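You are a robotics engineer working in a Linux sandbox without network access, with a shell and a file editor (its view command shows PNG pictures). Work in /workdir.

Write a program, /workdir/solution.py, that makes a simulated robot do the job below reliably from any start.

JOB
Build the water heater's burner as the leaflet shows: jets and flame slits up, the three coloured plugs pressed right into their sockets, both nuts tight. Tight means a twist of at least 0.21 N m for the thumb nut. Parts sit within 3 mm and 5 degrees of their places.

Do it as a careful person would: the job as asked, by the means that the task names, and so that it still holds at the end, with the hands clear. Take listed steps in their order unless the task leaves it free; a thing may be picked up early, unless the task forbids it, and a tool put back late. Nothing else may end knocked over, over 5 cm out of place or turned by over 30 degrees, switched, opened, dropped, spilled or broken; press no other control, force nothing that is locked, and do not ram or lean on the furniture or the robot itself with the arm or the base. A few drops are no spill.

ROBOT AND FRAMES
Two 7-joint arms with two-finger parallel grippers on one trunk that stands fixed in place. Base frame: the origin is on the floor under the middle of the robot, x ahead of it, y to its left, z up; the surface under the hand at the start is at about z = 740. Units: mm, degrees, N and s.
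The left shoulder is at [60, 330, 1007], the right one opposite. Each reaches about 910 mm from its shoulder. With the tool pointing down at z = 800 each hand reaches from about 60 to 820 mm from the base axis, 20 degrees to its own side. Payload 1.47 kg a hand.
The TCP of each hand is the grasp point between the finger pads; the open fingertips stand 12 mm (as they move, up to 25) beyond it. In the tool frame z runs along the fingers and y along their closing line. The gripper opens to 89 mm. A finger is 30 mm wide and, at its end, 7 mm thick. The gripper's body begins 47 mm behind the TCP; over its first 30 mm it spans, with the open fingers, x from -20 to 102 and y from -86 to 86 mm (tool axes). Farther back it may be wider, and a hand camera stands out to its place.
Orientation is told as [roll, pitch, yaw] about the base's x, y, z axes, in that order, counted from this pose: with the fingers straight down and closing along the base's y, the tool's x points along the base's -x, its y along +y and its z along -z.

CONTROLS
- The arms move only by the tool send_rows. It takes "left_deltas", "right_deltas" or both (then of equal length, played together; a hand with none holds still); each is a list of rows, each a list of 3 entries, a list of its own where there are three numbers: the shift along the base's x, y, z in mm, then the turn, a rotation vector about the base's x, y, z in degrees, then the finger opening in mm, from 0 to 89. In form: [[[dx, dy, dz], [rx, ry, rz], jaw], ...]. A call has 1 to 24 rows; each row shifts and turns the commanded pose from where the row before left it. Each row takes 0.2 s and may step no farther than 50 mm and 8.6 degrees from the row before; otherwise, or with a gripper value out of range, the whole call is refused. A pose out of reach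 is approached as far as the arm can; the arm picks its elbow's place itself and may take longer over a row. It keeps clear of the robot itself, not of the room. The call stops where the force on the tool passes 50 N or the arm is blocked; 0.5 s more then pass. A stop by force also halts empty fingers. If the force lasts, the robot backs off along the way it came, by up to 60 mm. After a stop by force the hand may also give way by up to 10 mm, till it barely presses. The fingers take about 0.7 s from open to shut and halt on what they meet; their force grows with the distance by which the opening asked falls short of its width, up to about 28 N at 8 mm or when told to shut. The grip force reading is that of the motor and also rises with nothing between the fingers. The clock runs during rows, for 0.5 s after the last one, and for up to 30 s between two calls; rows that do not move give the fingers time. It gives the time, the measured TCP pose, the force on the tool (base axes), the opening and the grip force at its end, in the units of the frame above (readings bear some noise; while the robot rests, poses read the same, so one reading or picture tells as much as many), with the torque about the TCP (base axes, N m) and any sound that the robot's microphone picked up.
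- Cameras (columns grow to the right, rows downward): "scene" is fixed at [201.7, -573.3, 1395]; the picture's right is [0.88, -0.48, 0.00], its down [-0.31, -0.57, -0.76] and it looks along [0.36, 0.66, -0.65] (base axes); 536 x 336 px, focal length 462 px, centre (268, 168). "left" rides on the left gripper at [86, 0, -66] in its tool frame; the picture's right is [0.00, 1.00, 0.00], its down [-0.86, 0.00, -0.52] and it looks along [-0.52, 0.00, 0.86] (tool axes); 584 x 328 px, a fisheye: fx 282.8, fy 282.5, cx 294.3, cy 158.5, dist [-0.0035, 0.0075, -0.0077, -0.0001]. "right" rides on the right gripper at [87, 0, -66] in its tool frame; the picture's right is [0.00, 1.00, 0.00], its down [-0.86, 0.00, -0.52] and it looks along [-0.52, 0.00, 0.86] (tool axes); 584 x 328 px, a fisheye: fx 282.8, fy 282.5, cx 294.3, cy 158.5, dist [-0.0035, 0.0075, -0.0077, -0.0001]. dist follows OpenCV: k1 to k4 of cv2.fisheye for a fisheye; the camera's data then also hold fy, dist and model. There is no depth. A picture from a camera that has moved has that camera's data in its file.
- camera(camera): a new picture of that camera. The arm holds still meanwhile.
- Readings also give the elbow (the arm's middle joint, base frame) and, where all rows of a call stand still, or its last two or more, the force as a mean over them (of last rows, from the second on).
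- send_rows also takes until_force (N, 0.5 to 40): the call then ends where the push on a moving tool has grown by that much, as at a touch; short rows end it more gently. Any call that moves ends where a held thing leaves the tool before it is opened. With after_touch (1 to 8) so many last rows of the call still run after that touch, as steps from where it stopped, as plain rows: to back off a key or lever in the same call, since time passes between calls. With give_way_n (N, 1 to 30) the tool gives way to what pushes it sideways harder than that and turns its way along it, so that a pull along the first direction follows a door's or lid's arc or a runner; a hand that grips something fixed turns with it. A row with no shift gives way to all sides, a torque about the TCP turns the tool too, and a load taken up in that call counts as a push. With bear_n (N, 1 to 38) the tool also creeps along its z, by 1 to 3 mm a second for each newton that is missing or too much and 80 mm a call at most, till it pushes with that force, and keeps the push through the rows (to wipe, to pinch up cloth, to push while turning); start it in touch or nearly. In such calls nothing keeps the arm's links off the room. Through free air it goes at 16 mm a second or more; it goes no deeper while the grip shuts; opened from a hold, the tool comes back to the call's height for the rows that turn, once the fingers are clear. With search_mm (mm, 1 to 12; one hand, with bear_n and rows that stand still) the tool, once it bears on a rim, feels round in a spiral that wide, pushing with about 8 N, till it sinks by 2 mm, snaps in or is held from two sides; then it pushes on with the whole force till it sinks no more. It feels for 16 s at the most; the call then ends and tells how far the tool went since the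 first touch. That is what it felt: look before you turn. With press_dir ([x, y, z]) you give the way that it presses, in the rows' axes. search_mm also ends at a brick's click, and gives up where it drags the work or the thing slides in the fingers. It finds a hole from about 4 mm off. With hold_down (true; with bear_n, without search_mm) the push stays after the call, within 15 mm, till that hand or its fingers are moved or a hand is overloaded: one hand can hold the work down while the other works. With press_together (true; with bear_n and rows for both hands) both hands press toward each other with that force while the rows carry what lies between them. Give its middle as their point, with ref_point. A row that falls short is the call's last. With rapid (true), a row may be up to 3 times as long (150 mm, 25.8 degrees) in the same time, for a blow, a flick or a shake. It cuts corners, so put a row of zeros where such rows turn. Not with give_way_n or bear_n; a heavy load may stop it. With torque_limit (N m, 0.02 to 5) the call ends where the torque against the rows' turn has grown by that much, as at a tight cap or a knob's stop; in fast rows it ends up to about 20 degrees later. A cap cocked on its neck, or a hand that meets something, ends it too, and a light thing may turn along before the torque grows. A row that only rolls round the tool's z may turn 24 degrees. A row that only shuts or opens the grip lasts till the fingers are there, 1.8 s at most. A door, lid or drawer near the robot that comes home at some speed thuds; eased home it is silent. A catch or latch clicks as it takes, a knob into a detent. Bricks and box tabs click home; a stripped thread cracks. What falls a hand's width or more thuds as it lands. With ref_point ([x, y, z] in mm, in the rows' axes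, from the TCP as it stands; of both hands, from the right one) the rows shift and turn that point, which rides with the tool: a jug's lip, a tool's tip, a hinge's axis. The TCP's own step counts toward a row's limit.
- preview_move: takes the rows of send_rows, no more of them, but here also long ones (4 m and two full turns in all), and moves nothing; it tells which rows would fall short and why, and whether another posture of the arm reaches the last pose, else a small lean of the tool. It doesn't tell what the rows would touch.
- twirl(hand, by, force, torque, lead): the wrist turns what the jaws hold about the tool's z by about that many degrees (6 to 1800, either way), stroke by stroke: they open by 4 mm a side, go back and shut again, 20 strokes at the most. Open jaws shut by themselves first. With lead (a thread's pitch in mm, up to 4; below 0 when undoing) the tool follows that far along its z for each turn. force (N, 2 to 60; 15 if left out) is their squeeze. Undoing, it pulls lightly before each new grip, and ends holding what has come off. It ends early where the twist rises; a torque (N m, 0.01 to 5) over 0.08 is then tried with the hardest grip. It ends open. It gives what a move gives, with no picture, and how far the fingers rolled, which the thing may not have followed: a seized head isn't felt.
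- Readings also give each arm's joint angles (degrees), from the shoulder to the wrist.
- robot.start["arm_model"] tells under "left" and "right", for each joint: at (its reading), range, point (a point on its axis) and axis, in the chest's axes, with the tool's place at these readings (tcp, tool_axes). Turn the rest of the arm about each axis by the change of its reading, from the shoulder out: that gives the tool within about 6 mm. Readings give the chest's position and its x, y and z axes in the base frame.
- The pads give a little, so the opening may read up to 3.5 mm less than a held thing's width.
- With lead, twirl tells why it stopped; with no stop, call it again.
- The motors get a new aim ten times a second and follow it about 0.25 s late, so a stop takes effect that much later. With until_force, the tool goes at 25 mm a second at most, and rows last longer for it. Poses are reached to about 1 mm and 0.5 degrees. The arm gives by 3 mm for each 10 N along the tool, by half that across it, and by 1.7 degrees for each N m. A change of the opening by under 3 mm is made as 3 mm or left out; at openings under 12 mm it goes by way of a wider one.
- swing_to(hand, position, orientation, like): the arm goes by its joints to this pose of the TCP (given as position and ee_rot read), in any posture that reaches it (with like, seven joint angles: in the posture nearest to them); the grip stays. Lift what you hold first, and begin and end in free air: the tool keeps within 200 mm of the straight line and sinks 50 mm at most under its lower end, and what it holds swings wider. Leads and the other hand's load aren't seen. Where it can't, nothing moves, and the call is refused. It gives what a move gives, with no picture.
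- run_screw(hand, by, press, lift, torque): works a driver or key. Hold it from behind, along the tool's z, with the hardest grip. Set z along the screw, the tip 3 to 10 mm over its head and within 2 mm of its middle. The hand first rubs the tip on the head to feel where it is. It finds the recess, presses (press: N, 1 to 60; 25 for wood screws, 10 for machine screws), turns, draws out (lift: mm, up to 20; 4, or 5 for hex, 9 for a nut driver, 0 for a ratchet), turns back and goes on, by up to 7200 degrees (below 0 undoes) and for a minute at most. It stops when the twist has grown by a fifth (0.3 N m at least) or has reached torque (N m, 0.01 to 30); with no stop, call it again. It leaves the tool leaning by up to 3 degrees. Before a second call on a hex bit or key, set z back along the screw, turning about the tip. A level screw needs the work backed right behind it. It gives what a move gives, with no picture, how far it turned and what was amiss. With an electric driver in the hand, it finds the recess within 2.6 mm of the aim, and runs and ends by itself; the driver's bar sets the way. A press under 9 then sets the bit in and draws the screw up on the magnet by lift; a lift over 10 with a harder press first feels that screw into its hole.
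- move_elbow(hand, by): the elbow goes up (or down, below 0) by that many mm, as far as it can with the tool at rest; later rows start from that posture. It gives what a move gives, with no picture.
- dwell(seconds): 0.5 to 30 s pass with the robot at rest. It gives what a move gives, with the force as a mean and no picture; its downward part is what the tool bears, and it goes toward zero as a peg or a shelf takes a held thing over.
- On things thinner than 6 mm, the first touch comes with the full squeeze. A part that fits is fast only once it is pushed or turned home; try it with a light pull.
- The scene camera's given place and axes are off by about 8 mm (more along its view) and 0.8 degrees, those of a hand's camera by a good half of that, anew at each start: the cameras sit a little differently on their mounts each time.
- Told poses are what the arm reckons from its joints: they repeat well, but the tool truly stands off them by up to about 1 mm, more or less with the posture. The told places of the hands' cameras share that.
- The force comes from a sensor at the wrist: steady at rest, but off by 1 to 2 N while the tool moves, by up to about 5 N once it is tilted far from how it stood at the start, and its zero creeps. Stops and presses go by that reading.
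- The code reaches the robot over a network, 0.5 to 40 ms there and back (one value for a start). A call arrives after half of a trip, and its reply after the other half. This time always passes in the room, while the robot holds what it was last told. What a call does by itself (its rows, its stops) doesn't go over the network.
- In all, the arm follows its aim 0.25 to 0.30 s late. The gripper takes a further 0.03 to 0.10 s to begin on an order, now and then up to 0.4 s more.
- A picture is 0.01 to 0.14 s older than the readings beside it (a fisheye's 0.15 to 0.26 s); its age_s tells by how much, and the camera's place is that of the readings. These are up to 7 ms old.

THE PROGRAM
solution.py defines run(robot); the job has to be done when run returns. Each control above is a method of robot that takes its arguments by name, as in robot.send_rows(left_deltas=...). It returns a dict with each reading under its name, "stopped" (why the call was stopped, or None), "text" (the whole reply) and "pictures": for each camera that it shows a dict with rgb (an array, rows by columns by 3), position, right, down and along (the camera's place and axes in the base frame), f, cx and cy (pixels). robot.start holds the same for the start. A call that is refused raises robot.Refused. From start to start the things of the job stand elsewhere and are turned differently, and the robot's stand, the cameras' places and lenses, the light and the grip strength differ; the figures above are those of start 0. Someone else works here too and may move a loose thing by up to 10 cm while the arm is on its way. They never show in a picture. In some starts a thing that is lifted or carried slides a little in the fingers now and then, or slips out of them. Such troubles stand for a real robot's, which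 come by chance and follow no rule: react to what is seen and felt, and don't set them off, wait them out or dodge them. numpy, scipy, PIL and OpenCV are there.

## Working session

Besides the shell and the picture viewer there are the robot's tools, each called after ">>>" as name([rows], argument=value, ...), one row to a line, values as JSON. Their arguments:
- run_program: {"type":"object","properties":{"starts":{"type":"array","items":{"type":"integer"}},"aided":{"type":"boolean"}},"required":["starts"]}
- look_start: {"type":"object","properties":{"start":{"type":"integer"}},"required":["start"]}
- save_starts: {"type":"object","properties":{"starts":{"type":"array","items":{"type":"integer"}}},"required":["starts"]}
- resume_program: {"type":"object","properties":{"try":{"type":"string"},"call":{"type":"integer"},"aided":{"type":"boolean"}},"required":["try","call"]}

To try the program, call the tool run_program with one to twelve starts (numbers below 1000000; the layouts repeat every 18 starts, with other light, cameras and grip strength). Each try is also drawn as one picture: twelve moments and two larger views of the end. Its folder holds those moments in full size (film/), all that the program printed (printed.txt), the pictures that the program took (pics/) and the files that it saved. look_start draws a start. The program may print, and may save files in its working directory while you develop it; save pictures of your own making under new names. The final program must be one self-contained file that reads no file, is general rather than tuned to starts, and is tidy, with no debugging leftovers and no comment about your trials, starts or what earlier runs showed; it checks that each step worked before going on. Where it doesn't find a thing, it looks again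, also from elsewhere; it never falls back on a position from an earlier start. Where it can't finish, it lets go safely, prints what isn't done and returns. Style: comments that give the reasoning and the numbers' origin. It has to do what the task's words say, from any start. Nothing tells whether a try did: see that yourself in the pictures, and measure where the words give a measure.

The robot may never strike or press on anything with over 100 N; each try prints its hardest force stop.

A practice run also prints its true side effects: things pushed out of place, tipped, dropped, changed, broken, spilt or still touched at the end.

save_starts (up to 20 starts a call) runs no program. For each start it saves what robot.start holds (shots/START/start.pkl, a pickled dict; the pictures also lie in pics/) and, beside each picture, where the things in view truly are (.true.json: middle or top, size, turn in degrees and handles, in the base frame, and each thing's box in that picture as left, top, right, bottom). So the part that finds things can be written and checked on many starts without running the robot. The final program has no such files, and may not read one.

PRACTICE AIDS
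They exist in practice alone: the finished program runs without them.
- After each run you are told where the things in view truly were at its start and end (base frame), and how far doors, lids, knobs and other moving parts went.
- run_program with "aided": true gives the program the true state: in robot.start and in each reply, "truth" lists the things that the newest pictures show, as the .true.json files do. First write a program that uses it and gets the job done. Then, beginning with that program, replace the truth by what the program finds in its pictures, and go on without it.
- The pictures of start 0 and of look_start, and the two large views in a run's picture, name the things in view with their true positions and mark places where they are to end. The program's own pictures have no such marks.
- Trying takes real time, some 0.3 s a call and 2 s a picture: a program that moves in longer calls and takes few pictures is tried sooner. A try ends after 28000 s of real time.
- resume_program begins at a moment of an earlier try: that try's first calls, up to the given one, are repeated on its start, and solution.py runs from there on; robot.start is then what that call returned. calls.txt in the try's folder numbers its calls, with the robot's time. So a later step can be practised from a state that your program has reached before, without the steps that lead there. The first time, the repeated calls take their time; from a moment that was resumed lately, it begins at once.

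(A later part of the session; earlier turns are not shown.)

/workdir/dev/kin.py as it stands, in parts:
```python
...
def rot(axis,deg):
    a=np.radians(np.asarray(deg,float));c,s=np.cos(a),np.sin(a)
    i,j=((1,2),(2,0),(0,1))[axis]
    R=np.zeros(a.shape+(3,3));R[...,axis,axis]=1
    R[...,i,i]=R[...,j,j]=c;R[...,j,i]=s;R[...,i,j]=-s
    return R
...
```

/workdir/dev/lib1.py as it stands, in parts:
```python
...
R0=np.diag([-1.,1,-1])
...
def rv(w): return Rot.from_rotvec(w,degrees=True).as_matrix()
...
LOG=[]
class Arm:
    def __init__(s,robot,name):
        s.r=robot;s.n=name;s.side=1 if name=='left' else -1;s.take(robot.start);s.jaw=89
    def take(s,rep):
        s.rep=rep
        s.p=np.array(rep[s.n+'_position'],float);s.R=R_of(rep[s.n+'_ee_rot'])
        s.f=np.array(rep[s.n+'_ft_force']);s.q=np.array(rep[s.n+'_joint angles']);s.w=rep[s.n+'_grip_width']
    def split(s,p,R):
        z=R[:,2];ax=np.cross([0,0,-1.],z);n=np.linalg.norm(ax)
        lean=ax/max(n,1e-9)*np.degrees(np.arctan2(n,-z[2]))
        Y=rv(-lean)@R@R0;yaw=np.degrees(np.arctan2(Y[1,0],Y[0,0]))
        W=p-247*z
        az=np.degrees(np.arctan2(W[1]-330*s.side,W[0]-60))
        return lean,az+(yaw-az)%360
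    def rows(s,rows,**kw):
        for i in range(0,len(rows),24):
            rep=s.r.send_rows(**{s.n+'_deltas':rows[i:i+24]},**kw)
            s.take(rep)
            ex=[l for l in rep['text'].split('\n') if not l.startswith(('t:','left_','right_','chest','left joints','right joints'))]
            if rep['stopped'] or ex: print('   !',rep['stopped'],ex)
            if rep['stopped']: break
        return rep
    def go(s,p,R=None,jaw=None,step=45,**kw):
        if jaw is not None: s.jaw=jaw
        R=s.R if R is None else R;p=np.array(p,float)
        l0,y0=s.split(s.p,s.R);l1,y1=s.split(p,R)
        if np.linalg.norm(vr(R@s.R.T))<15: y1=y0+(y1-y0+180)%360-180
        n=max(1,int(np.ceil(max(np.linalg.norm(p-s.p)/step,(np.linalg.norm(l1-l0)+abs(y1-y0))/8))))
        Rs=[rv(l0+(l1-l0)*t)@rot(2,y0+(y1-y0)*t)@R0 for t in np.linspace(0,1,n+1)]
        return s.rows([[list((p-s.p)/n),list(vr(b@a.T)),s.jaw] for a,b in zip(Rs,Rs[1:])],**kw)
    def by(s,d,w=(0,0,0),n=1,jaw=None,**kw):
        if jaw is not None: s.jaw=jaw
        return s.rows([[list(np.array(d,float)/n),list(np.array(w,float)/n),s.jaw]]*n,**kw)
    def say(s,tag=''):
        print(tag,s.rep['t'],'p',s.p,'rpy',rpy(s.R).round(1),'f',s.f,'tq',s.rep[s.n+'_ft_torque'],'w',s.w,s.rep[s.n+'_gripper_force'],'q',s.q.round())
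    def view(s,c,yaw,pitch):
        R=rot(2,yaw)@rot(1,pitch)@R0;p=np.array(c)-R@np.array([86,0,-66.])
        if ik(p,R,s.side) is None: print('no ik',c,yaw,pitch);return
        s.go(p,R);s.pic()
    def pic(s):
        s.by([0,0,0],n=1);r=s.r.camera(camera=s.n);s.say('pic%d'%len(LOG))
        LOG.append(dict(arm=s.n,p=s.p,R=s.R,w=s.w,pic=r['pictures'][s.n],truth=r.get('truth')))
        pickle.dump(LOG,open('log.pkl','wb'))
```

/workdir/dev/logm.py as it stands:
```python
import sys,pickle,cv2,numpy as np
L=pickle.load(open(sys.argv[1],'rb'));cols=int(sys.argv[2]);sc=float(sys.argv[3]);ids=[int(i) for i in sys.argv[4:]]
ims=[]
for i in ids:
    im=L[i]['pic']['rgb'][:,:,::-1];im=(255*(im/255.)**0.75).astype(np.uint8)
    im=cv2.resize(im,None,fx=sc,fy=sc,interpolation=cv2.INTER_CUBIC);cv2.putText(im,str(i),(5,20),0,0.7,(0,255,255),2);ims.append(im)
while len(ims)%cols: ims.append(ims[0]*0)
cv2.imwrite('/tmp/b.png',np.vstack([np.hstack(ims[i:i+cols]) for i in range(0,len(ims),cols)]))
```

View /tmp/b.png

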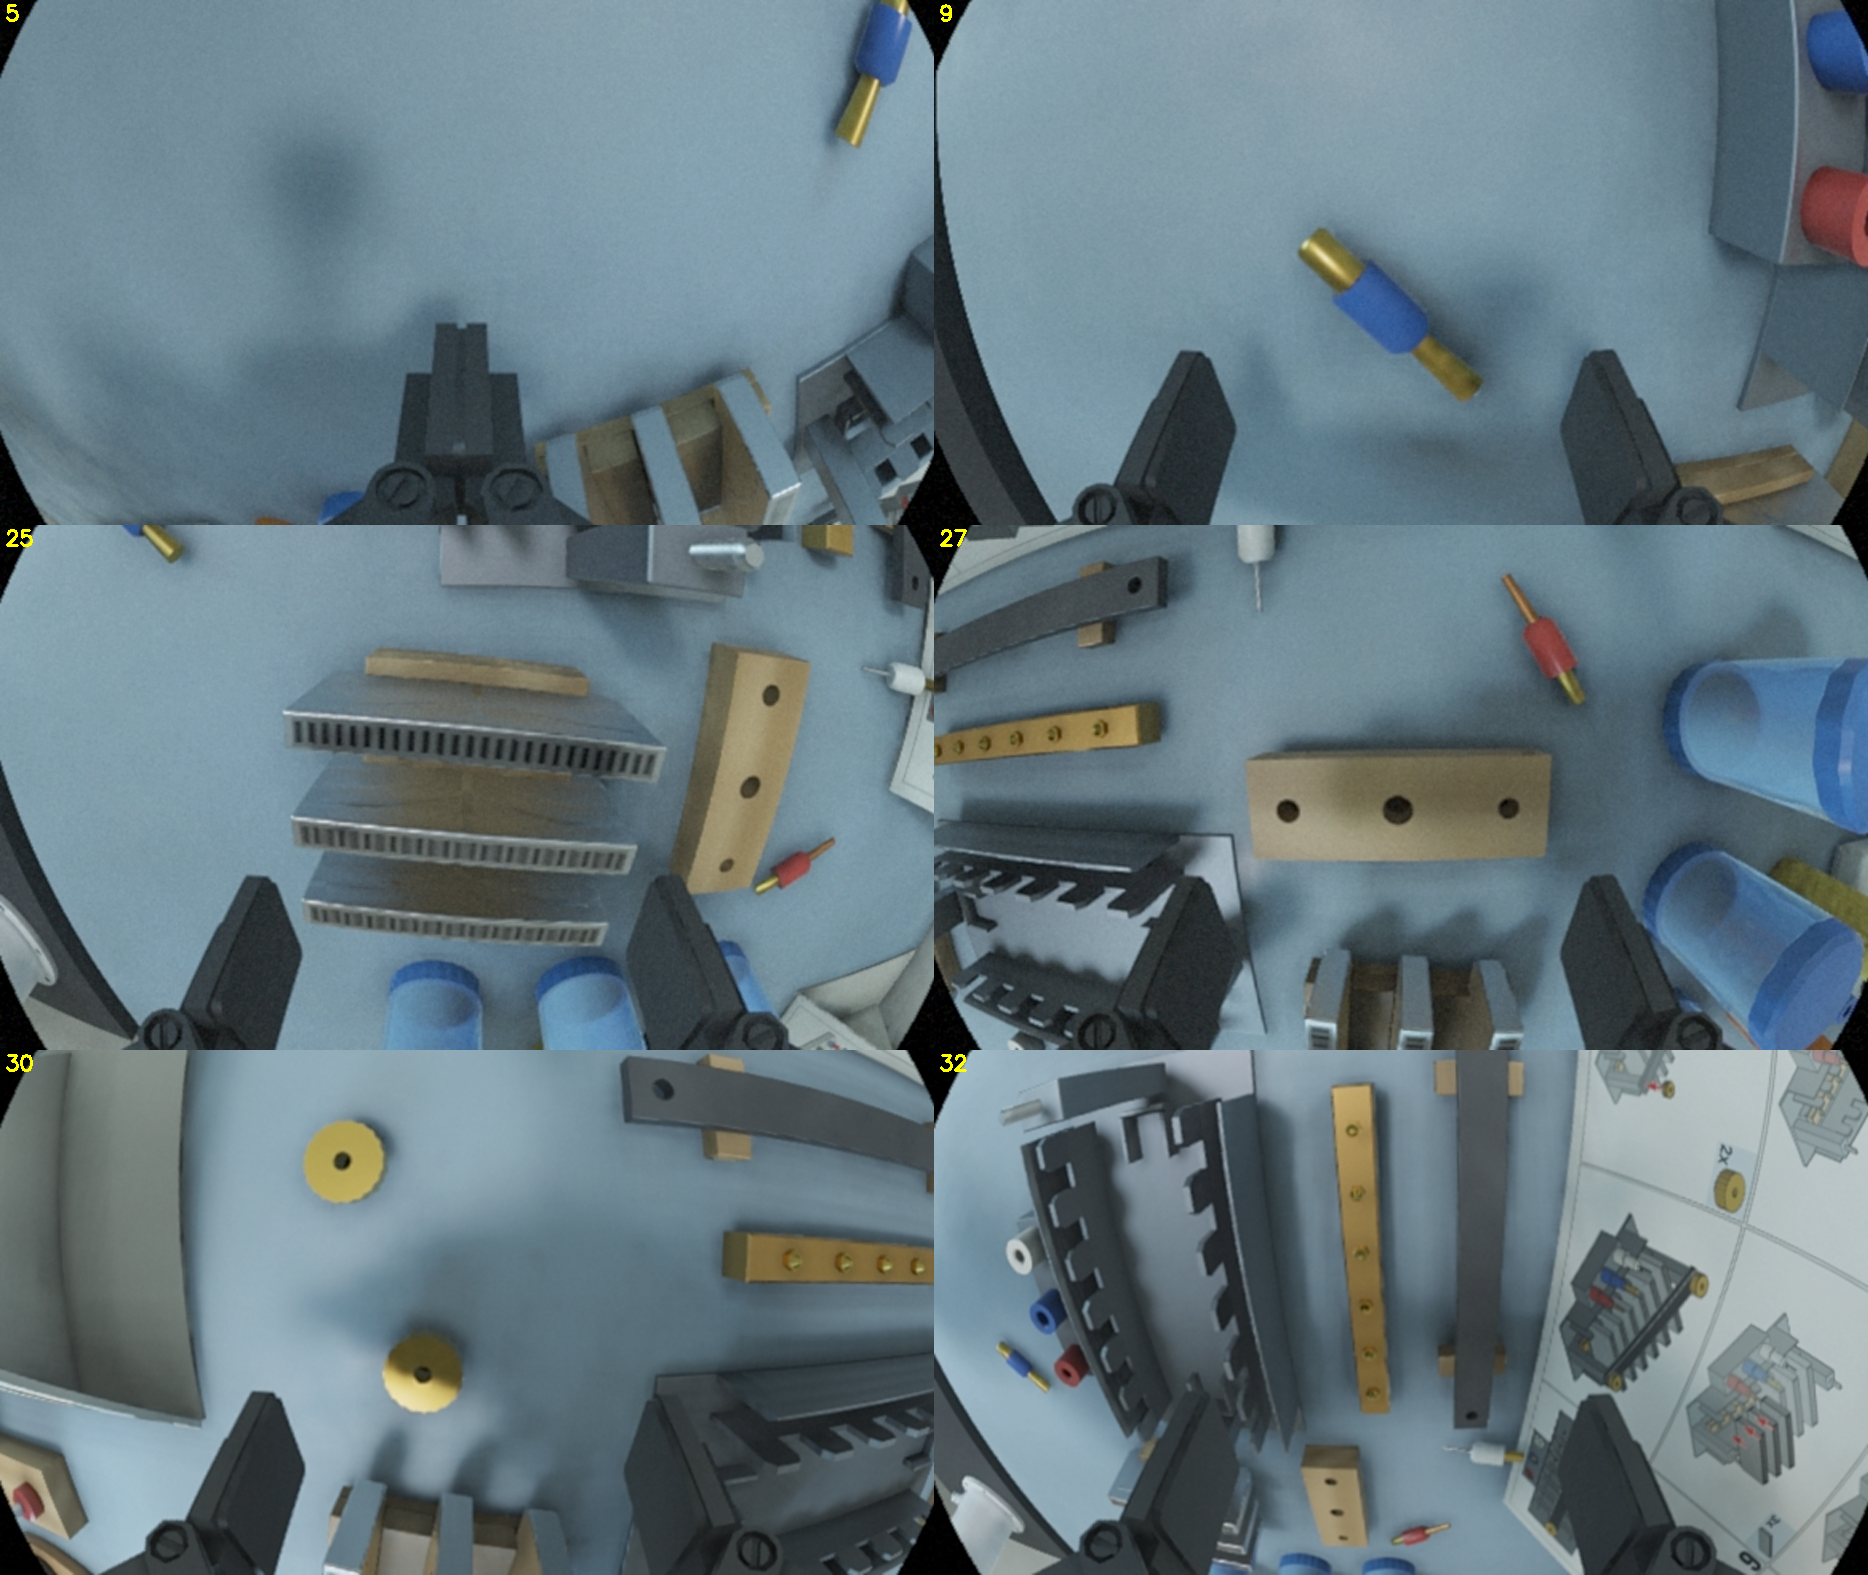

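```bash
cd /workdir; python3 - <<'E'
s=open('dev/lib1.py').read()
s=s.replace("s.take(robot.start);s.jaw=89","s.take(robot.start);s.jaw=89;s.cp=s.p;s.cR=s.R")
s=s.replace("""            s.take(rep)
            ex=""","""            s.take(rep)
            for d,w,_ in rows[i:i+24]: s.cp=s.cp+d;s.cR=rv(w)@s.cR
            if rep['stopped'] or 'out of reach' in rep['text'] or 'bear_n' in kw or 'give_way_n' in kw: s.cp=s.p;s.cR=s.R
            ex=""")
s=s.replace("print('   !',rep['stopped'],ex)","print('   !',ex)")
a=s.index("    def go(");b=s.index("    def by(")
s=s[:a]+s[a:b].replace("s.p","s.cp").replace("s.R","s.cR")+s[b:]
s=s.replace("print(tag,s.rep['t'],","print(tag,s.rep['t'],'dp',(s.p-s.cp).round(1),")
s+='''
    def other(s,rep):
        s.take(rep);s.cp=s.p;s.cR=s.R
        print('   !',[l for l in rep['text'].split('\\n') if not l.startswith(('t:','left_','right_','chest','left joints','right joints'))])
'''
open('dev/lib1.py','w').write(s)
E
cat dev/kin.py dev/lib1.py > solution.py; cat >> solution.py <<'E'
def T(y,p=0): return rot(2,y)@rot(1,p)@R0
def pick(A,g,R,gt,w0,up=930):
    p=np.array(g)-R@np.array(gt)
    A.go([A.cp[0],A.cp[1],max(up,A.cp[2])]);A.go([p[0],p[1],up],R,jaw=w0);A.go(p+[0,0,50]);A.pic();A.go(p,step=10,until_force=5);A.say('down')
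    A.by([0,0,0],n=3,jaw=0);A.say('shut');A.go(p+[0,0,30],step=10);A.go([p[0],p[1],up]);A.pic()
def place(A,g,R,gt,w0,up=930,op=True):
    p=np.array(g)-R@np.array(gt)
    A.go([p[0],p[1],up],R);A.go(p+[0,0,28],step=25);A.pic();A.go(p-[0,0,4],step=3,until_force=6);A.say('placed %s'%(A.p-p).round(1))
    if op: A.by([0,0,0],n=2,jaw=w0);A.go(p+[0,0,40],step=15);A.pic();A.go([p[0],p[1],up])
    return p
def run(robot):
    L=Arm(robot,'left');A=Arm(robot,'right')
    L.go([450,130,1050],T(90));A.go([450,-130,1020],T(-270,-45))
    for y,w in ((90,89),(180,89),(180,20),(270,20),(90,20)):
        L.go([450,130,1050],T(y),jaw=w);L.by([0,0,0],n=3);L.say('L');A.pic();LOG[-1]['other']=(L.p,L.R,L.w)
    A.go([400,-300,1000],T(-90))
    pick(L,[682,54+15,748],T(-89+180),[0,0,25.3],34)
    place(L,[574,50+15,751],T(90),[0,0,25.3],26)
    L.go([450,330,1000],T(90))
    d=np.array([np.cos(np.radians(-46)),np.sin(np.radians(-46)),0])
    gt=[-11.1,0,20.6]
    pick(A,np.array([384,-27,747.5])+d*2,T(-46,50),gt,35)
    p=place(A,[574-79.5,50,740+52.5+16],T(0,-40),gt,0,op=False)
    A.by([0,0,0],n=6,bear_n=20,search_mm=4,press_dir=[0,0,-1]);A.say('pressed %s'%(A.p-p).round(1));A.pic()
    A.by([0,0,0],n=2,jaw=30);A.by([-30,0,40],n=4);A.pic();A.go([450,0,930])
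    for c,y in (([527,-116],5),([523,-150],-25)):
        pick(A,c+[790],T(-6),[0,0,25.3],26)
        place(A,[574,y,740+33+42],T(0),[0,0,25.3],20)
    A.go([400,-300,1000],T(-90))
    pick(L,[739,72,749],T(92,0)if 0 else T(272,-15),[0,0,25.3],36)
    place(L,[574,50,740+88.5-3],T(270,-15),[0,0,25.3],32,up=950)
    pick(L,[637,264,743],T(90),[0,0,25.3],44)
    p=place(L,[574,163,740+97+3],T(90),[0,0,25.3],0,up=950,op=False)
    L.by([0,0,0],n=4,bear_n=8,search_mm=3);L.say('nut %s'%(L.p-p).round(1));L.pic()
    for k in range(3):
        L.other(robot.twirl(hand='left',by=1440,force=20,torque=0.3,lead=1.0));L.say('twirl %s'%(L.p-p).round(1))
    L.by([0,0,40],n=3);L.pic()
E
```

```text
(no output)
```

>>> run_program(starts=[12], aided=true)

```text
start 12: the program ran to its end; ended at 363 s after 162 calls; force stops 0; side effects: bn nut1 is still touched; picture: runs/006_start12/film.png
truly, at the start (base frame, mm): burner frame middle [555.0, 50.0, 794.0], turned -90.0 degrees; jet manifold middle [682.0, 54.0, 753.0], turned -89.0 degrees; burner bar middle [539.0, 297.0, 775.0], turned -101.0 degrees; burner bar middle [532.0, 263.0, 775.0], turned -101.0 degrees; burner bar middle [526.0, 230.0, 775.0], turned -101.0 degrees; burner bar middle [527.0, -116.0, 775.0], turned -96.0 degrees; burner bar middle [523.0, -150.0, 775.0], turned -96.0 degrees; burner bar middle [520.0, -184.0, 775.0], turned -96.0 degrees; clamp strap middle [739.0, 72.0, 756.0], turned -88.0 degrees; thumb nut middle [710.0, 290.0, 747.0], turned -73.0 degrees; thumb nut middle [637.0, 264.0, 747.0], turned 80.0 degrees; pilot nozzle middle [384.0, -27.0, 747.0], turned -46.0 degrees; spark plug middle [757.0, -92.0, 748.0], turned 159.0 degrees; flame probe middle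 [714.0, -210.0, 747.0], turned 31.0 degrees; slotted block middle [523.0, -150.0, 751.0], turned -96.0 degrees; filter housing middle [503.0, -300.0, 793.0], turned 90.0 degrees
truly, at the end (base frame, mm): burner frame middle [558.0, 58.0, 813.0], turned -89.0 degrees; jet manifold middle [576.0, 64.0, 777.0], turned -89.0 degrees; burner bar middle [539.0, 297.0, 775.0], turned -101.0 degrees; burner bar middle [532.0, 263.0, 775.0], turned -101.0 degrees; burner bar middle [526.0, 230.0, 775.0], turned -101.0 degrees; burner bar middle [575.0, -7.0, 807.0], turned 91.0 degrees; burner bar middle [577.0, -25.0, 838.0], turned -89.0 degrees; burner bar middle [520.0, -184.0, 775.0], turned -96.0 degrees; clamp strap middle [575.0, 51.0, 870.0], turned -89.0 degrees; thumb nut middle [710.0, 290.0, 747.0], turned -73.0 degrees; thumb nut middle [574.0, 161.0, 882.0], turned 57.0 degrees; pilot nozzle middle [384.0, -27.0, 747.0], turned -46.0 degrees; spark plug middle [757.0, -92.0, 748.0], turned 159.0 degrees; flame probe middle [714.0, -210.0, 747.0], turned 31.0 degrees; slotted block middle [532.0, 263.0, 751.0], turned -101.0 degrees; filter housing middle [503.0, -300.0, 793.0], turned 90.0 degrees
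 as much as was asked; the commanded pose now lies on the row's line, as far along as the tool got"]
down 204.0 dp [0. 0. 0.] p [636.1 263.1 772.2] rpy [ 0.1  0.5 89.7] f [ 0.4 -0.1 -0.1] tq [0.02, 0.05, 0.0] w 44.4 0.1 q [  33.   40.  -31.  100.   28.   47. -101.]
shut 205.6 dp [-0.8 -0.3  0.4] p [635.3 262.8 772.6] rpy [ 0.   0.5 89.7] f [0.2 0.2 0.1] tq [0.02, 0.03, 0.0] w 27.6 28.2 q [  33.   40.  -31.  100.   28.   47. -101.]
pic27 208.7 dp [-0.7  0.6  0.3] p [636.3 264.6 930.3] rpy [ 0.   0.5 89.7] f [ 0.1  0.1 -0.3] tq [-0.01, 0.01, 0.01] w 27.6 28.0 q [ 37.  27. -38.  93.  19.  66. -96.]
pic28 212.2 dp [-0.7 -0.1  0.2] p [573.3 162.9 893.5] rpy [-0.1  0.2 90.1] f [ 0.3  0.3 -0.4] tq [-0.05, 0.04, 0.0] w 27.6 27.8 q [ 50.  21. -36. 107.  15.  57. -82.]
   ! ["stopped in row 8 (left hand): the force on the tool changed by as much as was asked; the commanded pose now lies on the row's line, as far along as the tool got"]
placed [-0.6  0.3 14.3] 214.4 dp [0. 0. 0.] p [573.4 163.3 879.6] rpy [-0.1  0.2 90.2] f [ 0.4 -0.1  0.4] tq [0.03, 0.07, 0.0] w 27.6 27.4 q [ 50.  22. -35. 108.  16.  55. -83.]
   ! ['the left tool went since the first touch: [0.7, -3.1, -7.4]']
nut [ 0.1 -3.   7. ] 231.7 dp [0. 0. 0.] p [574.1 160.  872.3] rpy [ 0.   0.4 90.8] f [-3.5 -6.2  9.9] tq [-0.12, 0.2, -0.02] w 26.0 28.4 q [ 47.  22. -32. 108.  15.  54. -81.]
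pic29 232.4 dp [0. 0. 0.] p [574.1 160.  872.3] rpy [ 0.   0.4 90.8] f [-3.4 -6.2  9.7] tq [-0.12, 0.17, -0.01] w 26.0 27.9 q [ 47.  22. -32. 108.  15.  54. -81.]
   ! ['fingers rolled: 980.0', 'strokes: 6']
twirl [ 0.  -2.   4.9] 292.7 dp [0. 0. 0.] p [574.  161.  870.2] rpy [ 0.  -0.4  9.5] f [ 0.  -0.3  0.4] tq [0.04, -0.01, 0.0] w 39.2 0.0 q [  -1.   20.   21.  109.  -10.   52. -146.]
   ! ['fingers rolled: 376.0', 'strokes: 6', 'stopped: the twist at the wrist rose to the torque asked for']
twirl [-0.5 -1.7  4.5] 348.9 dp [0. 0. 0.] p [573.5 161.3 869.8] rpy [ -0.3   0.2 132.7] f [ 0.6 -0.3  0.1] tq [0.04, 0.07, 0.0] w 39.2 0.1 q [ 11.  19.   8. 109.  -4.  52. -26.]
   ! ['fingers rolled: 1.0', 'strokes: 2', 'stopped: the twist at the wrist rose to the torque asked for']
twirl [-0.3 -2.   4.5] 360.8 dp [0. 0. 0.] p [573.7 161.  869.8] rpy [ -0.2   0.2 125. ] f [ 0.2 -0.1  0.5] tq [0.02, 0.02, 0.0] w 39.2 0.1 q [ 10.  19.  10. 109.  -4.  52. -34.]
pic30 362.7 dp [-0.6 -0.3 -0.3] p [573.1 160.7 909.5] rpy [ -0.3   0.2 124.9] f [ 0.  -0.9 -9.1] tq [0.07, -0.03, 0.0] w 26.0 27.7 q [  9.  16.  10. 106.  -3.  57. -34.]
```

```bash
cd /workdir; cat runs/006*/printed.txt | cut -c1-420 | grep -v '^pic\|^L '
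```

```text
down 51.4 dp [-0.1  0.1 -0.8] p [681.9  69.1 772.5] rpy [ 0.1  0.1 91. ] f [ 0.   0.  -0.5] tq [-0.01, 0.0, 0.01] w 33.6 0.1 q [ 43.  59. -34.  67.  33.  63. -82.]
shut 52.8 dp [ 0.  -0.1 -0.4] p [682.   68.9 772.9] rpy [ 0.   0.1 91. ] f [ 0.4 -0.3 -0.1] tq [0.06, -0.03, -0.04] w 18.0 27.5 q [ 43.  59. -34.  67.  33.  63. -82.]
   ! ["stopped in row 11 (left hand): the force on the tool changed by as much as was asked; the commanded pose now lies on the row's line, as far along as the tool got"]
placed [-0.1  0.4  0.7] 63.9 dp [0. 0. 0.] p [573.9  65.4 777. ] rpy [ 0.2  0.  89.9] f [-1.1  0.5  0. ] tq [0.0, -0.02, -0.02] w 18.0 27.6 q [ 59.  42. -37. 100.  32.  49. -83.]
   ! ["stopped in row 5 (right hand): the force on the tool changed by as much as was asked; the commanded pose now lies on the row's line, as far along as the tool got"]
down 78.8 dp [0. 0. 0.] p [392.8 -35.6 786.4] rpy [ -0.4  49.9 -46.2] f [-0.9  0.4 -0.3] tq [-0.02, -0.05, -0.05] w 34.8 0.1 q [  31.   29.  -11.  118.   54.   71. -149.]
shut 80.2 dp [ 0.  -0.1  0.2] p [392.8 -35.7 786.6] rpy [ -0.3  49.9 -46.2] f [-0.7  0.3 -0.5] tq [0.01, -0.02, -0.03] w 0.0 22.6 q [  31.   29.  -11.  118.   54.   71. -149.]
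placed [ 0.6  0.1 -2.7] 92.2 dp [0.6 0.1 1.3] p [473.4  50.1 814.4] rpy [  0.1 -39.8  -0.2] f [0.  0.  1.3] tq [0.0, 0.08, 0.0] w 0.0 23.0 q [ 55.  22.  -7. 123. -76.  27. -64.]
   ! ['the right tool went since the first touch: [0.1, -1.4, -1.9]']
pressed [ 0.5 -1.2 -4.8] 109.4 dp [0. 0. 0.] p [473.3  48.8 812.3] rpy [  0.9 -40.2  -0.7] f [-0.4  3.7  8.8] tq [0.13, -0.06, 0.09] w 0.0 22.2 q [ 54.  22.  -8. 123. -78.  26. -61.]
   ! ["stopped in row 5 (right hand): the force on the tool changed by as much as was asked; the commanded pose now lies on the row's line, as far along as the tool got"]
down 122.4 dp [0. 0. 0.] p [ 527.4 -120.8  820.1] rpy [-0.6  0.4 -5.5] f [-0.3 -0.2  0.8] tq [-0.02, -0.05, 0.01] w 26.0 0.7 q [  39.   20.  -15.  117.    7.   44. -155.]
shut 123.8 dp [0.  0.2 0.3] p [ 527.4 -120.6  820.4] rpy [-0.5  0.4 -5.5] f [0.6 0.6 0.4] tq [0.03, -0.02, -0.02] w 12.4 27.9 q [  39.   20.  -15.  117.    7.   44. -155.]
   ! ["stopped in row 5 (right hand): the force on the tool changed by as much as was asked; the commanded pose now lies on the row's line, as far along as the tool got"]
placed [ 0.2  0.3 23.6] 133.3 dp [0. 0. 0.] p [574.2   5.3 863.9] rpy [ 0.3  0.1 -0.4] f [-0.6 -0.2  0.7] tq [0.01, -0.09, 0.0] w 12.4 28.1 q [  41.   34.  -10.   88.    7.   59. -151.]
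down 144.2 dp [ 0.  -0.7 -0.7] p [ 523.  -150.7  814.6] rpy [-0.3  0.  -5.9] f [-0.3 -0.3  0.2] tq [0.04, -0.06, 0.01] w 26.4 0.1 q [  36.   18.  -15.  122.    6.   41. -158.]
shut 145.5 dp [-0.1 -0.4 -0.6] p [ 522.9 -150.4  814.7] rpy [-0.3  0.  -5.8] f [-0.4  0.4  0.1] tq [-0.01, -0.05, 0.01] w 12.0 27.9 q [  36.   18.  -15.  122.    6.   41. -158.]
   ! ["stopped in row 3 (right hand): the force on the tool changed by as much as was asked; the commanded pose now lies on the row's line, as far along as the tool got"]
placed [ 0.8 -1.5 30.3] 154.0 dp [0. 0. 0.] p [574.8 -26.5 870.6] rpy [-0.4 -0.1  0.2] f [-0.5 -0.1  1.1] tq [0.02, -0.02, 0.0] w 12.0 27.8 q [  39.   30.  -10.   92.    5.   58. -153.]
down 175.1 dp [ 1.4 -0.9  0.8] p [740.2  77.6 774.2] rpy [  0.1 -15.2 -88.3] f [0.1 0.2 0.6] tq [-0.01, 0.0, 0.0] w 35.6 0.1 q [ 35.  72. -45.  49.  60.  72.  88.]
shut 176.7 dp [ 1.5 -0.7  1.9] p [740.3  77.8 775.3] rpy [  0.1 -15.2 -88.3] f [0.1 0.1 0.6] tq [-0.01, -0.01, 0.01] w 22.0 27.5 q [ 35.  72. -45.  49.  60.  72.  88.]
   ! ["stopped in row 7 (left hand): the force on the tool changed by as much as was asked; the commanded pose now lies on the row's line, as far along as the tool got"]
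placed [ 2.3 -0.1 20.3] 187.3 dp [0. 0. 0.] p [576.3  56.4 870.2] rpy [ -0.  -15.6 -90. ] f [-0.2  0.5  1.7] tq [-0.04, -0.01, 0.07] w 22.0 28.0 q [ 70.  38. -57. 102.  54.  62.  81.]
   ! ["stopped in row 6 (left hand): the force on the tool changed by as much as was asked; the commanded pose now lies on the row's line, as far along as the tool got"]
down 204.0 dp [0. 0. 0.] p [636.1 263.1 772.2] rpy [ 0.1  0.5 89.7] f [ 0.4 -0.1 -0.1] tq [0.02, 0.05, 0.0] w 44.4 0.1 q [  33.   40.  -31.  100.   28.   47. -101.]
shut 205.6 dp [-0.8 -0.3  0.4] p [635.3 262.8 772.6] rpy [ 0.   0.5 89.7] f [0.2 0.2 0.1] tq [0.02, 0.03, 0.0] w 27.6 28.2 q [  33.   40.  -31.  100.   28.   47. -101.]
   ! ["stopped in row 8 (left hand): the force on the tool changed by as much as was asked; the commanded pose now lies on the row's line, as far along as the tool got"]
placed [-0.6  0.3 14.3] 214.4 dp [0. 0. 0.] p [573.4 163.3 879.6] rpy [-0.1  0.2 90.2] f [ 0.4 -0.1  0.4] tq [0.03, 0.07, 0.0] w 27.6 27.4 q [ 50.  22. -35. 108.  16.  55. -83.]
   ! ['the left tool went since the first touch: [0.7, -3.1, -7.4]']
nut [ 0.1 -3.   7. ] 231.7 dp [0. 0. 0.] p [574.1 160.  872.3] rpy [ 0.   0.4 90.8] f [-3.5 -6.2  9.9] tq [-0.12, 0.2, -0.02] w 26.0 28.4 q [ 47.  22. -32. 108.  15.  54. -81.]
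   ! ['fingers rolled: 980.0', 'strokes: 6']
twirl [ 0.  -2.   4.9] 292.7 dp [0. 0. 0.] p [574.  161.  870.2] rpy [ 0.  -0.4  9.5] f [ 0.  -0.3  0.4] tq [0.04, -0.01, 0.0] w 39.2 0.0 q [  -1.   20.   21.  109.  -10.   52. -146.]
   ! ['fingers rolled: 376.0', 'strokes: 6', 'stopped: the twist at the wrist rose to the torque asked for']
twirl [-0.5 -1.7  4.5] 348.9 dp [0. 0. 0.] p [573.5 161.3 869.8] rpy [ -0.3   0.2 132.7] f [ 0.6 -0.3  0.1] tq [0.04, 0.07, 0.0] w 39.2 0.1 q [ 11.  19.   8. 109.  -4.  52. -26.]
   ! ['fingers rolled: 1.0', 'strokes: 2', 'stopped: the twist at the wrist rose to the torque asked for']
twirl [-0.3 -2.   4.5] 360.8 dp [0. 0. 0.] p [573.7 161.  869.8] rpy [ -0.2   0.2 125. ] f [ 0.2 -0.1  0.5] tq [0.02, 0.02, 0.0] w 39.2 0.1 q [ 10.  19.  10. 109.  -4.  52. -34.]
```

```bash
cd /workdir; python3 dev/logm.py runs/006_start12/log.pkl 3 1.1 0 1 2 3 4 6 7 8 9 11 14 15 16 17 20
```

```text
(no output)
```

View /tmp/b.png

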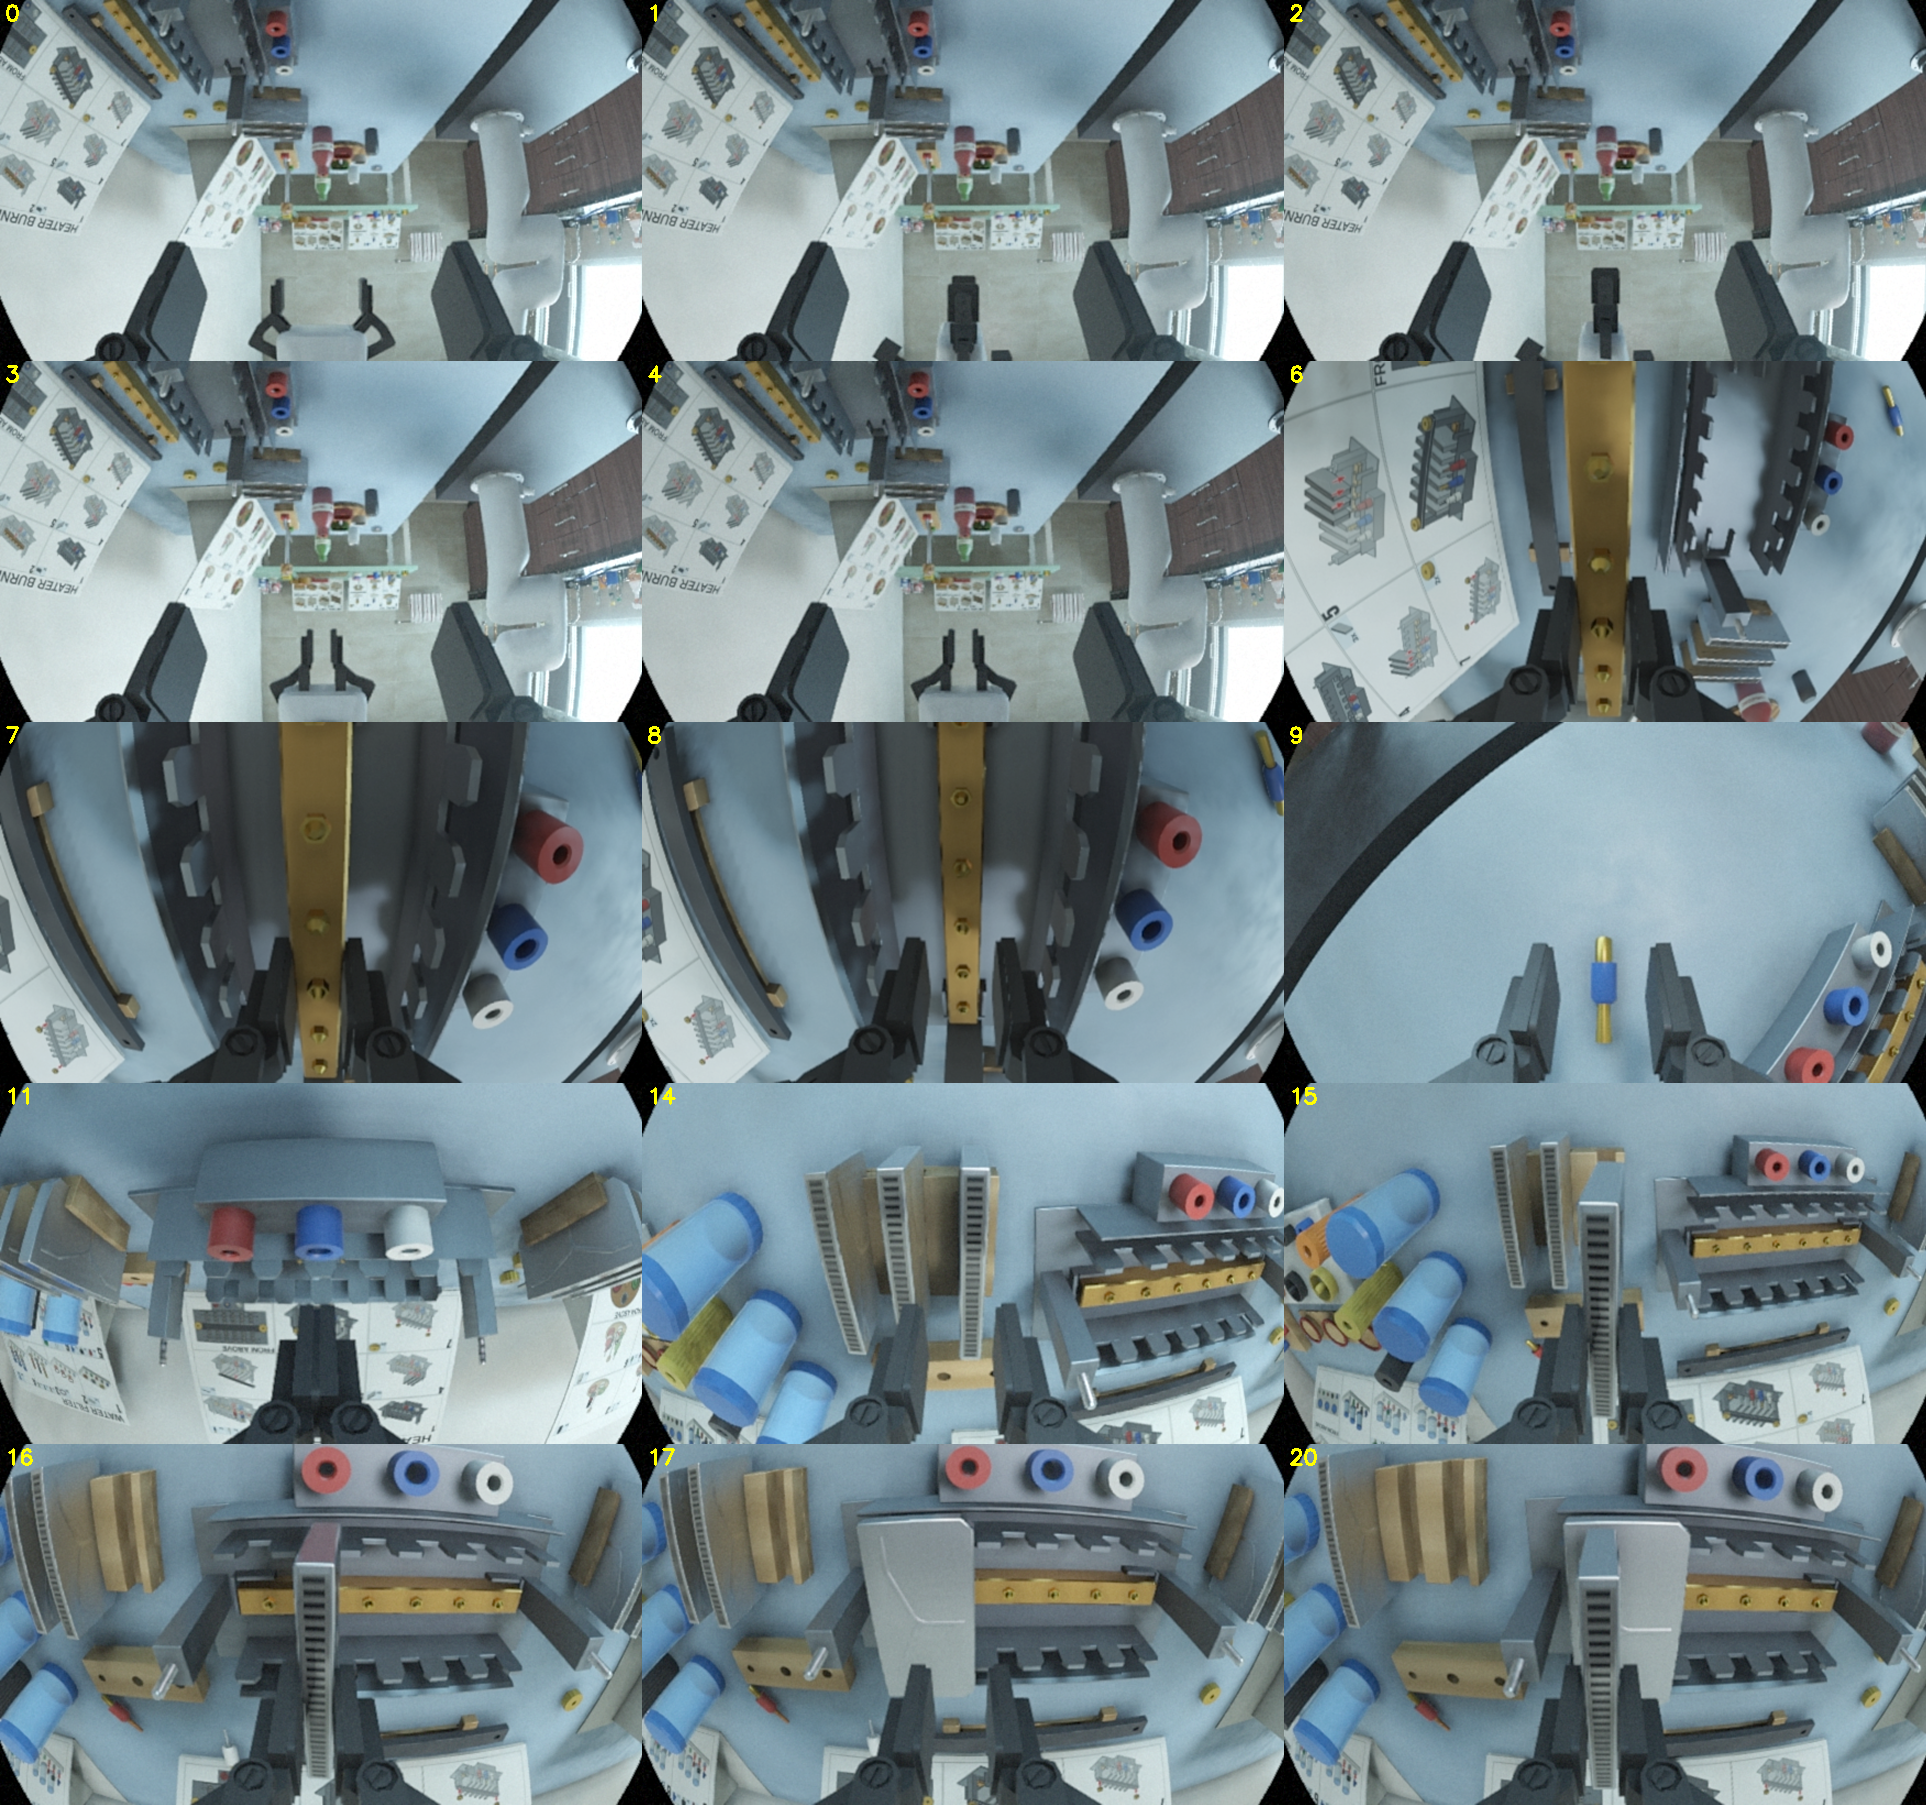

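```bash
cd /workdir; python3 dev/logm.py runs/006_start12/log.pkl 3 1.1 22 23 24 25 26 27 28 29 30; cp /tmp/b.png /tmp/a.png
cat dev/kin.py dev/lib1.py > solution.py; cat >> solution.py <<'E'
def T(y,p=0): return rot(2,y)@rot(1,p)@R0
def run(robot):
    L=Arm(robot,'left');A=Arm(robot,'right')
    L.go([450,130,930],T(90));A.go([450,-130,1040],T(-270,-59))
    for y,w in ((90,89),(180,89),(180,20),(270,20),(90,20)):
        L.go([450,130,930],T(y),jaw=w);L.by([0,0,0],n=3);L.say('L');A.pic();LOG[-1]['other']=(L.p,L.R,L.w)
    L.go([450,30,930],T(90),jaw=20);A.go([450,-130,960],T(-270,-59))
    for y,w in ((90,20),(90,89),(180,20)):
        L.go([450,30 if y==90 else 90,930],T(y),jaw=w);L.by([0,0,0],n=3);L.say('L');A.pic();LOG[-1]['other']=(L.p,L.R,L.w)
    L.go([400,330,1000],T(90))
    A.go([500,-130,1000],T(0,-10))
    for c in ([660,-230,930],[650,-150,900],[650,-170,980]):
        A.view(c,5,-25)
E
```

```text
(no output)
```

>>> run_program(starts=[5], aided=true)

```text
start 5: the program ran to its end; ended at 70 s after 49 calls; force stops 0; side effects: none; picture: runs/007_start5/film.png
truly, at the start (base frame, mm): burner frame middle [428.0, -113.0, 794.0], turned 22.0 degrees; jet manifold middle [679.0, -95.0, 753.0], turned -91.0 degrees; burner bar middle [444.0, 151.0, 775.0], turned -117.0 degrees; burner bar middle [429.0, 120.0, 775.0], turned -117.0 degrees; burner bar middle [413.0, 90.0, 775.0], turned -117.0 degrees; burner bar middle [437.0, -272.0, 775.0], turned -87.0 degrees; burner bar middle [438.0, -306.0, 775.0], turned -87.0 degrees; burner bar middle [440.0, -340.0, 775.0], turned -87.0 degrees; clamp strap middle [731.0, -173.0, 756.0], turned -90.0 degrees; thumb nut middle [688.0, 155.0, 747.0], turned 124.0 degrees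; thumb nut middle [577.0, 83.0, 747.0], turned 162.0 degrees; pilot nozzle middle [609.0, -92.0, 747.0], turned 77.0 degrees; spark plug middle [641.0, -220.0, 747.0], turned 11.0 degrees; flame probe middle [631.0, -24.0, 747.0], turned 104.0 degrees; slotted block middle [429.0, 120.0, 751.0], turned -117.0 degrees; vinegar bottle middle [448.0, 260.0, 793.0], turned -90.0 degrees
truly, at the end (base frame, mm): burner frame middle [428.0, -113.0, 794.0], turned 22.0 degrees; jet manifold middle [679.0, -95.0, 753.0], turned -91.0 degrees; burner bar middle [444.0, 151.0, 775.0], turned -117.0 degrees; burner bar middle [429.0, 120.0, 775.0], turned -117.0 degrees; burner bar middle [413.0, 90.0, 775.0], turned -117.0 degrees; burner bar middle [437.0, -272.0, 775.0], turned -87.0 degrees; burner bar middle [438.0, -306.0, 775.0], turned -87.0 degrees; burner bar middle [440.0, -340.0, 775.0], turned -87.0 degrees; clamp strap middle [731.0, -173.0, 756.0], turned -90.0 degrees; thumb nut middle [688.0, 155.0, 747.0], turned 124.0 degrees; thumb nut middle [577.0, 83.0, 747.0], turned 162.0 degrees; pilot nozzle middle [609.0, -92.0, 747.0], turned 77.0 degrees; spark plug middle [641.0, -220.0, 747.0], turned 11.0 degrees; flame probe middle [631.0, -24.0, 747.0], turned 104.0 degrees; burner leaflet middle [885.0, -80.0, 873.0], turned -93.0 degrees; strap rest middle [731.0, -173.0, 746.0], turned -90.0 degrees
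.    0.  179.8] f [-0.4  0.2 -0.4] tq [-0.04, -0.06, 0.01] w 19.5 0.0 q [ 40.  -4. -12. 127.  -1.  56.  28.]
pic2 23.6 dp [ 0.1 -1.  -1.6] p [ 450.1 -131.  1038.4] rpy [  0.  -58.9  89.8] f [-0.1 -0.2  0. ] tq [0.01, -0.07, -0.02] w 88.9 0.0 q [ 39. -16. -34. 134.  57.  66.  67.]
L 27.8 dp [-0.3  0.4  0.6] p [449.7 130.4 930.6] rpy [  0.1   0.  -89.9] f [-0.4  0.   0. ] tq [-0.01, -0.06, 0.01] w 19.5 0.0 q [ 35.  -4.  -8. 127.  -1.  56. 118.]
pic3 28.5 dp [ 0.1 -1.  -1.6] p [ 450.1 -131.  1038.4] rpy [  0.  -58.9  89.8] f [-0.1 -0.1 -0.1] tq [0.03, -0.06, -0.02] w 88.9 0.1 q [ 39. -16. -34. 134.  57.  66.  67.]
L 34.9 dp [-0.2  0.3  0.3] p [449.8 130.3 930.3] rpy [ 0.  -0.1 89.9] f [-0.3  0.4 -0.2] tq [-0.07, -0.05, 0.0] w 19.5 0.0 q [ 37.  -4. -10. 127.  -1.  56. -62.]
pic4 35.7 dp [ 0.1 -1.  -1.6] p [ 450.1 -131.  1038.4] rpy [  0.  -58.9  89.8] f [-0.2  0.   0. ] tq [0.01, -0.07, -0.02] w 88.9 0.0 q [ 39. -16. -34. 134.  57.  66.  67.]
L 39.8 dp [-0.3  0.1  0.4] p [449.7  30.1 930.4] rpy [ 0.  -0.1 89.9] f [ 0.1  0.2 -0.2] tq [-0.04, 0.03, 0.0] w 19.5 0.0 q [ 42.   6.  -4. 116.   0.  58. -53.]
pic5 40.6 dp [ 0.  -0.7 -1.9] p [ 450.  -130.7  958.1] rpy [  0.  -58.9  89.8] f [-0.5  0.1  0.3] tq [-0.04, -0.08, -0.06] w 88.9 0.1 q [ 40.  -6. -36. 138.  65.  64.  53.]
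L 43.4 dp [-0.3  0.1  0.4] p [449.7  30.1 930.4] rpy [ 0.  -0.1 89.9] f [-0.1  0.2 -0.3] tq [-0.06, 0.01, -0.01] w 88.9 0.1 q [ 42.   6.  -4. 116.   0.  58. -53.]
pic6 44.2 dp [ 0.  -0.8 -1.9] p [ 450.  -130.8  958.1] rpy [  0.  -58.9  89.8] f [-0.1  0.2  0.3] tq [-0.06, -0.05, -0.01] w 88.9 0.2 q [ 40.  -6. -36. 138.  65.  64.  53.]
L 48.4 dp [-0.1  0.   0.8] p [449.9  90.  930.8] rpy [  0.    0.  179.9] f [-0.5  0.2 -0.3] tq [-0.04, -0.07, 0.01] w 19.5 0.0 q [ 39.   0.  -8. 123.   0.  57.  32.]
pic7 49.1 dp [-0.1 -0.8 -1.9] p [ 449.9 -130.8  958.1] rpy [  0.  -58.9  89.8] f [-0.1 -0.1  0.2] tq [-0.02, -0.05, -0.01] w 88.9 0.0 q [ 40.  -6. -36. 138.  65.  64.  53.]
pic8 64.6 dp [-0.3 -0.8 -0.4] p [ 765.1 -221.6  906.1] rpy [ -0.2 -24.8   5.1] f [-0.1  0.2  0.1] tq [-0.03, 0.0, -0.01] w 88.9 0.0 q [  11.   35.   -3.   88.   -1.   33. -175.]
pic9 68.0 dp [ 0.1 -0.7  0.1] p [ 755.5 -141.5  876.6] rpy [ -0.2 -24.8   5.1] f [ 0.2  0.2 -0.3] tq [-0.03, 0.02, -0.01] w 88.9 0.1 q [  15.   39.    2.   86.  -11.   31. -161.]
pic10 69.9 dp [ 0.2 -0.3 -0.4] p [ 755.6 -161.1  956.1] rpy [ -0.2 -24.8   5.1] f [-0.1  0.3 -0.1] tq [-0.05, -0.02, -0.02] w 88.9 0.0 q [  12.   33.    4.   83.  -10.   40. -165.]
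```

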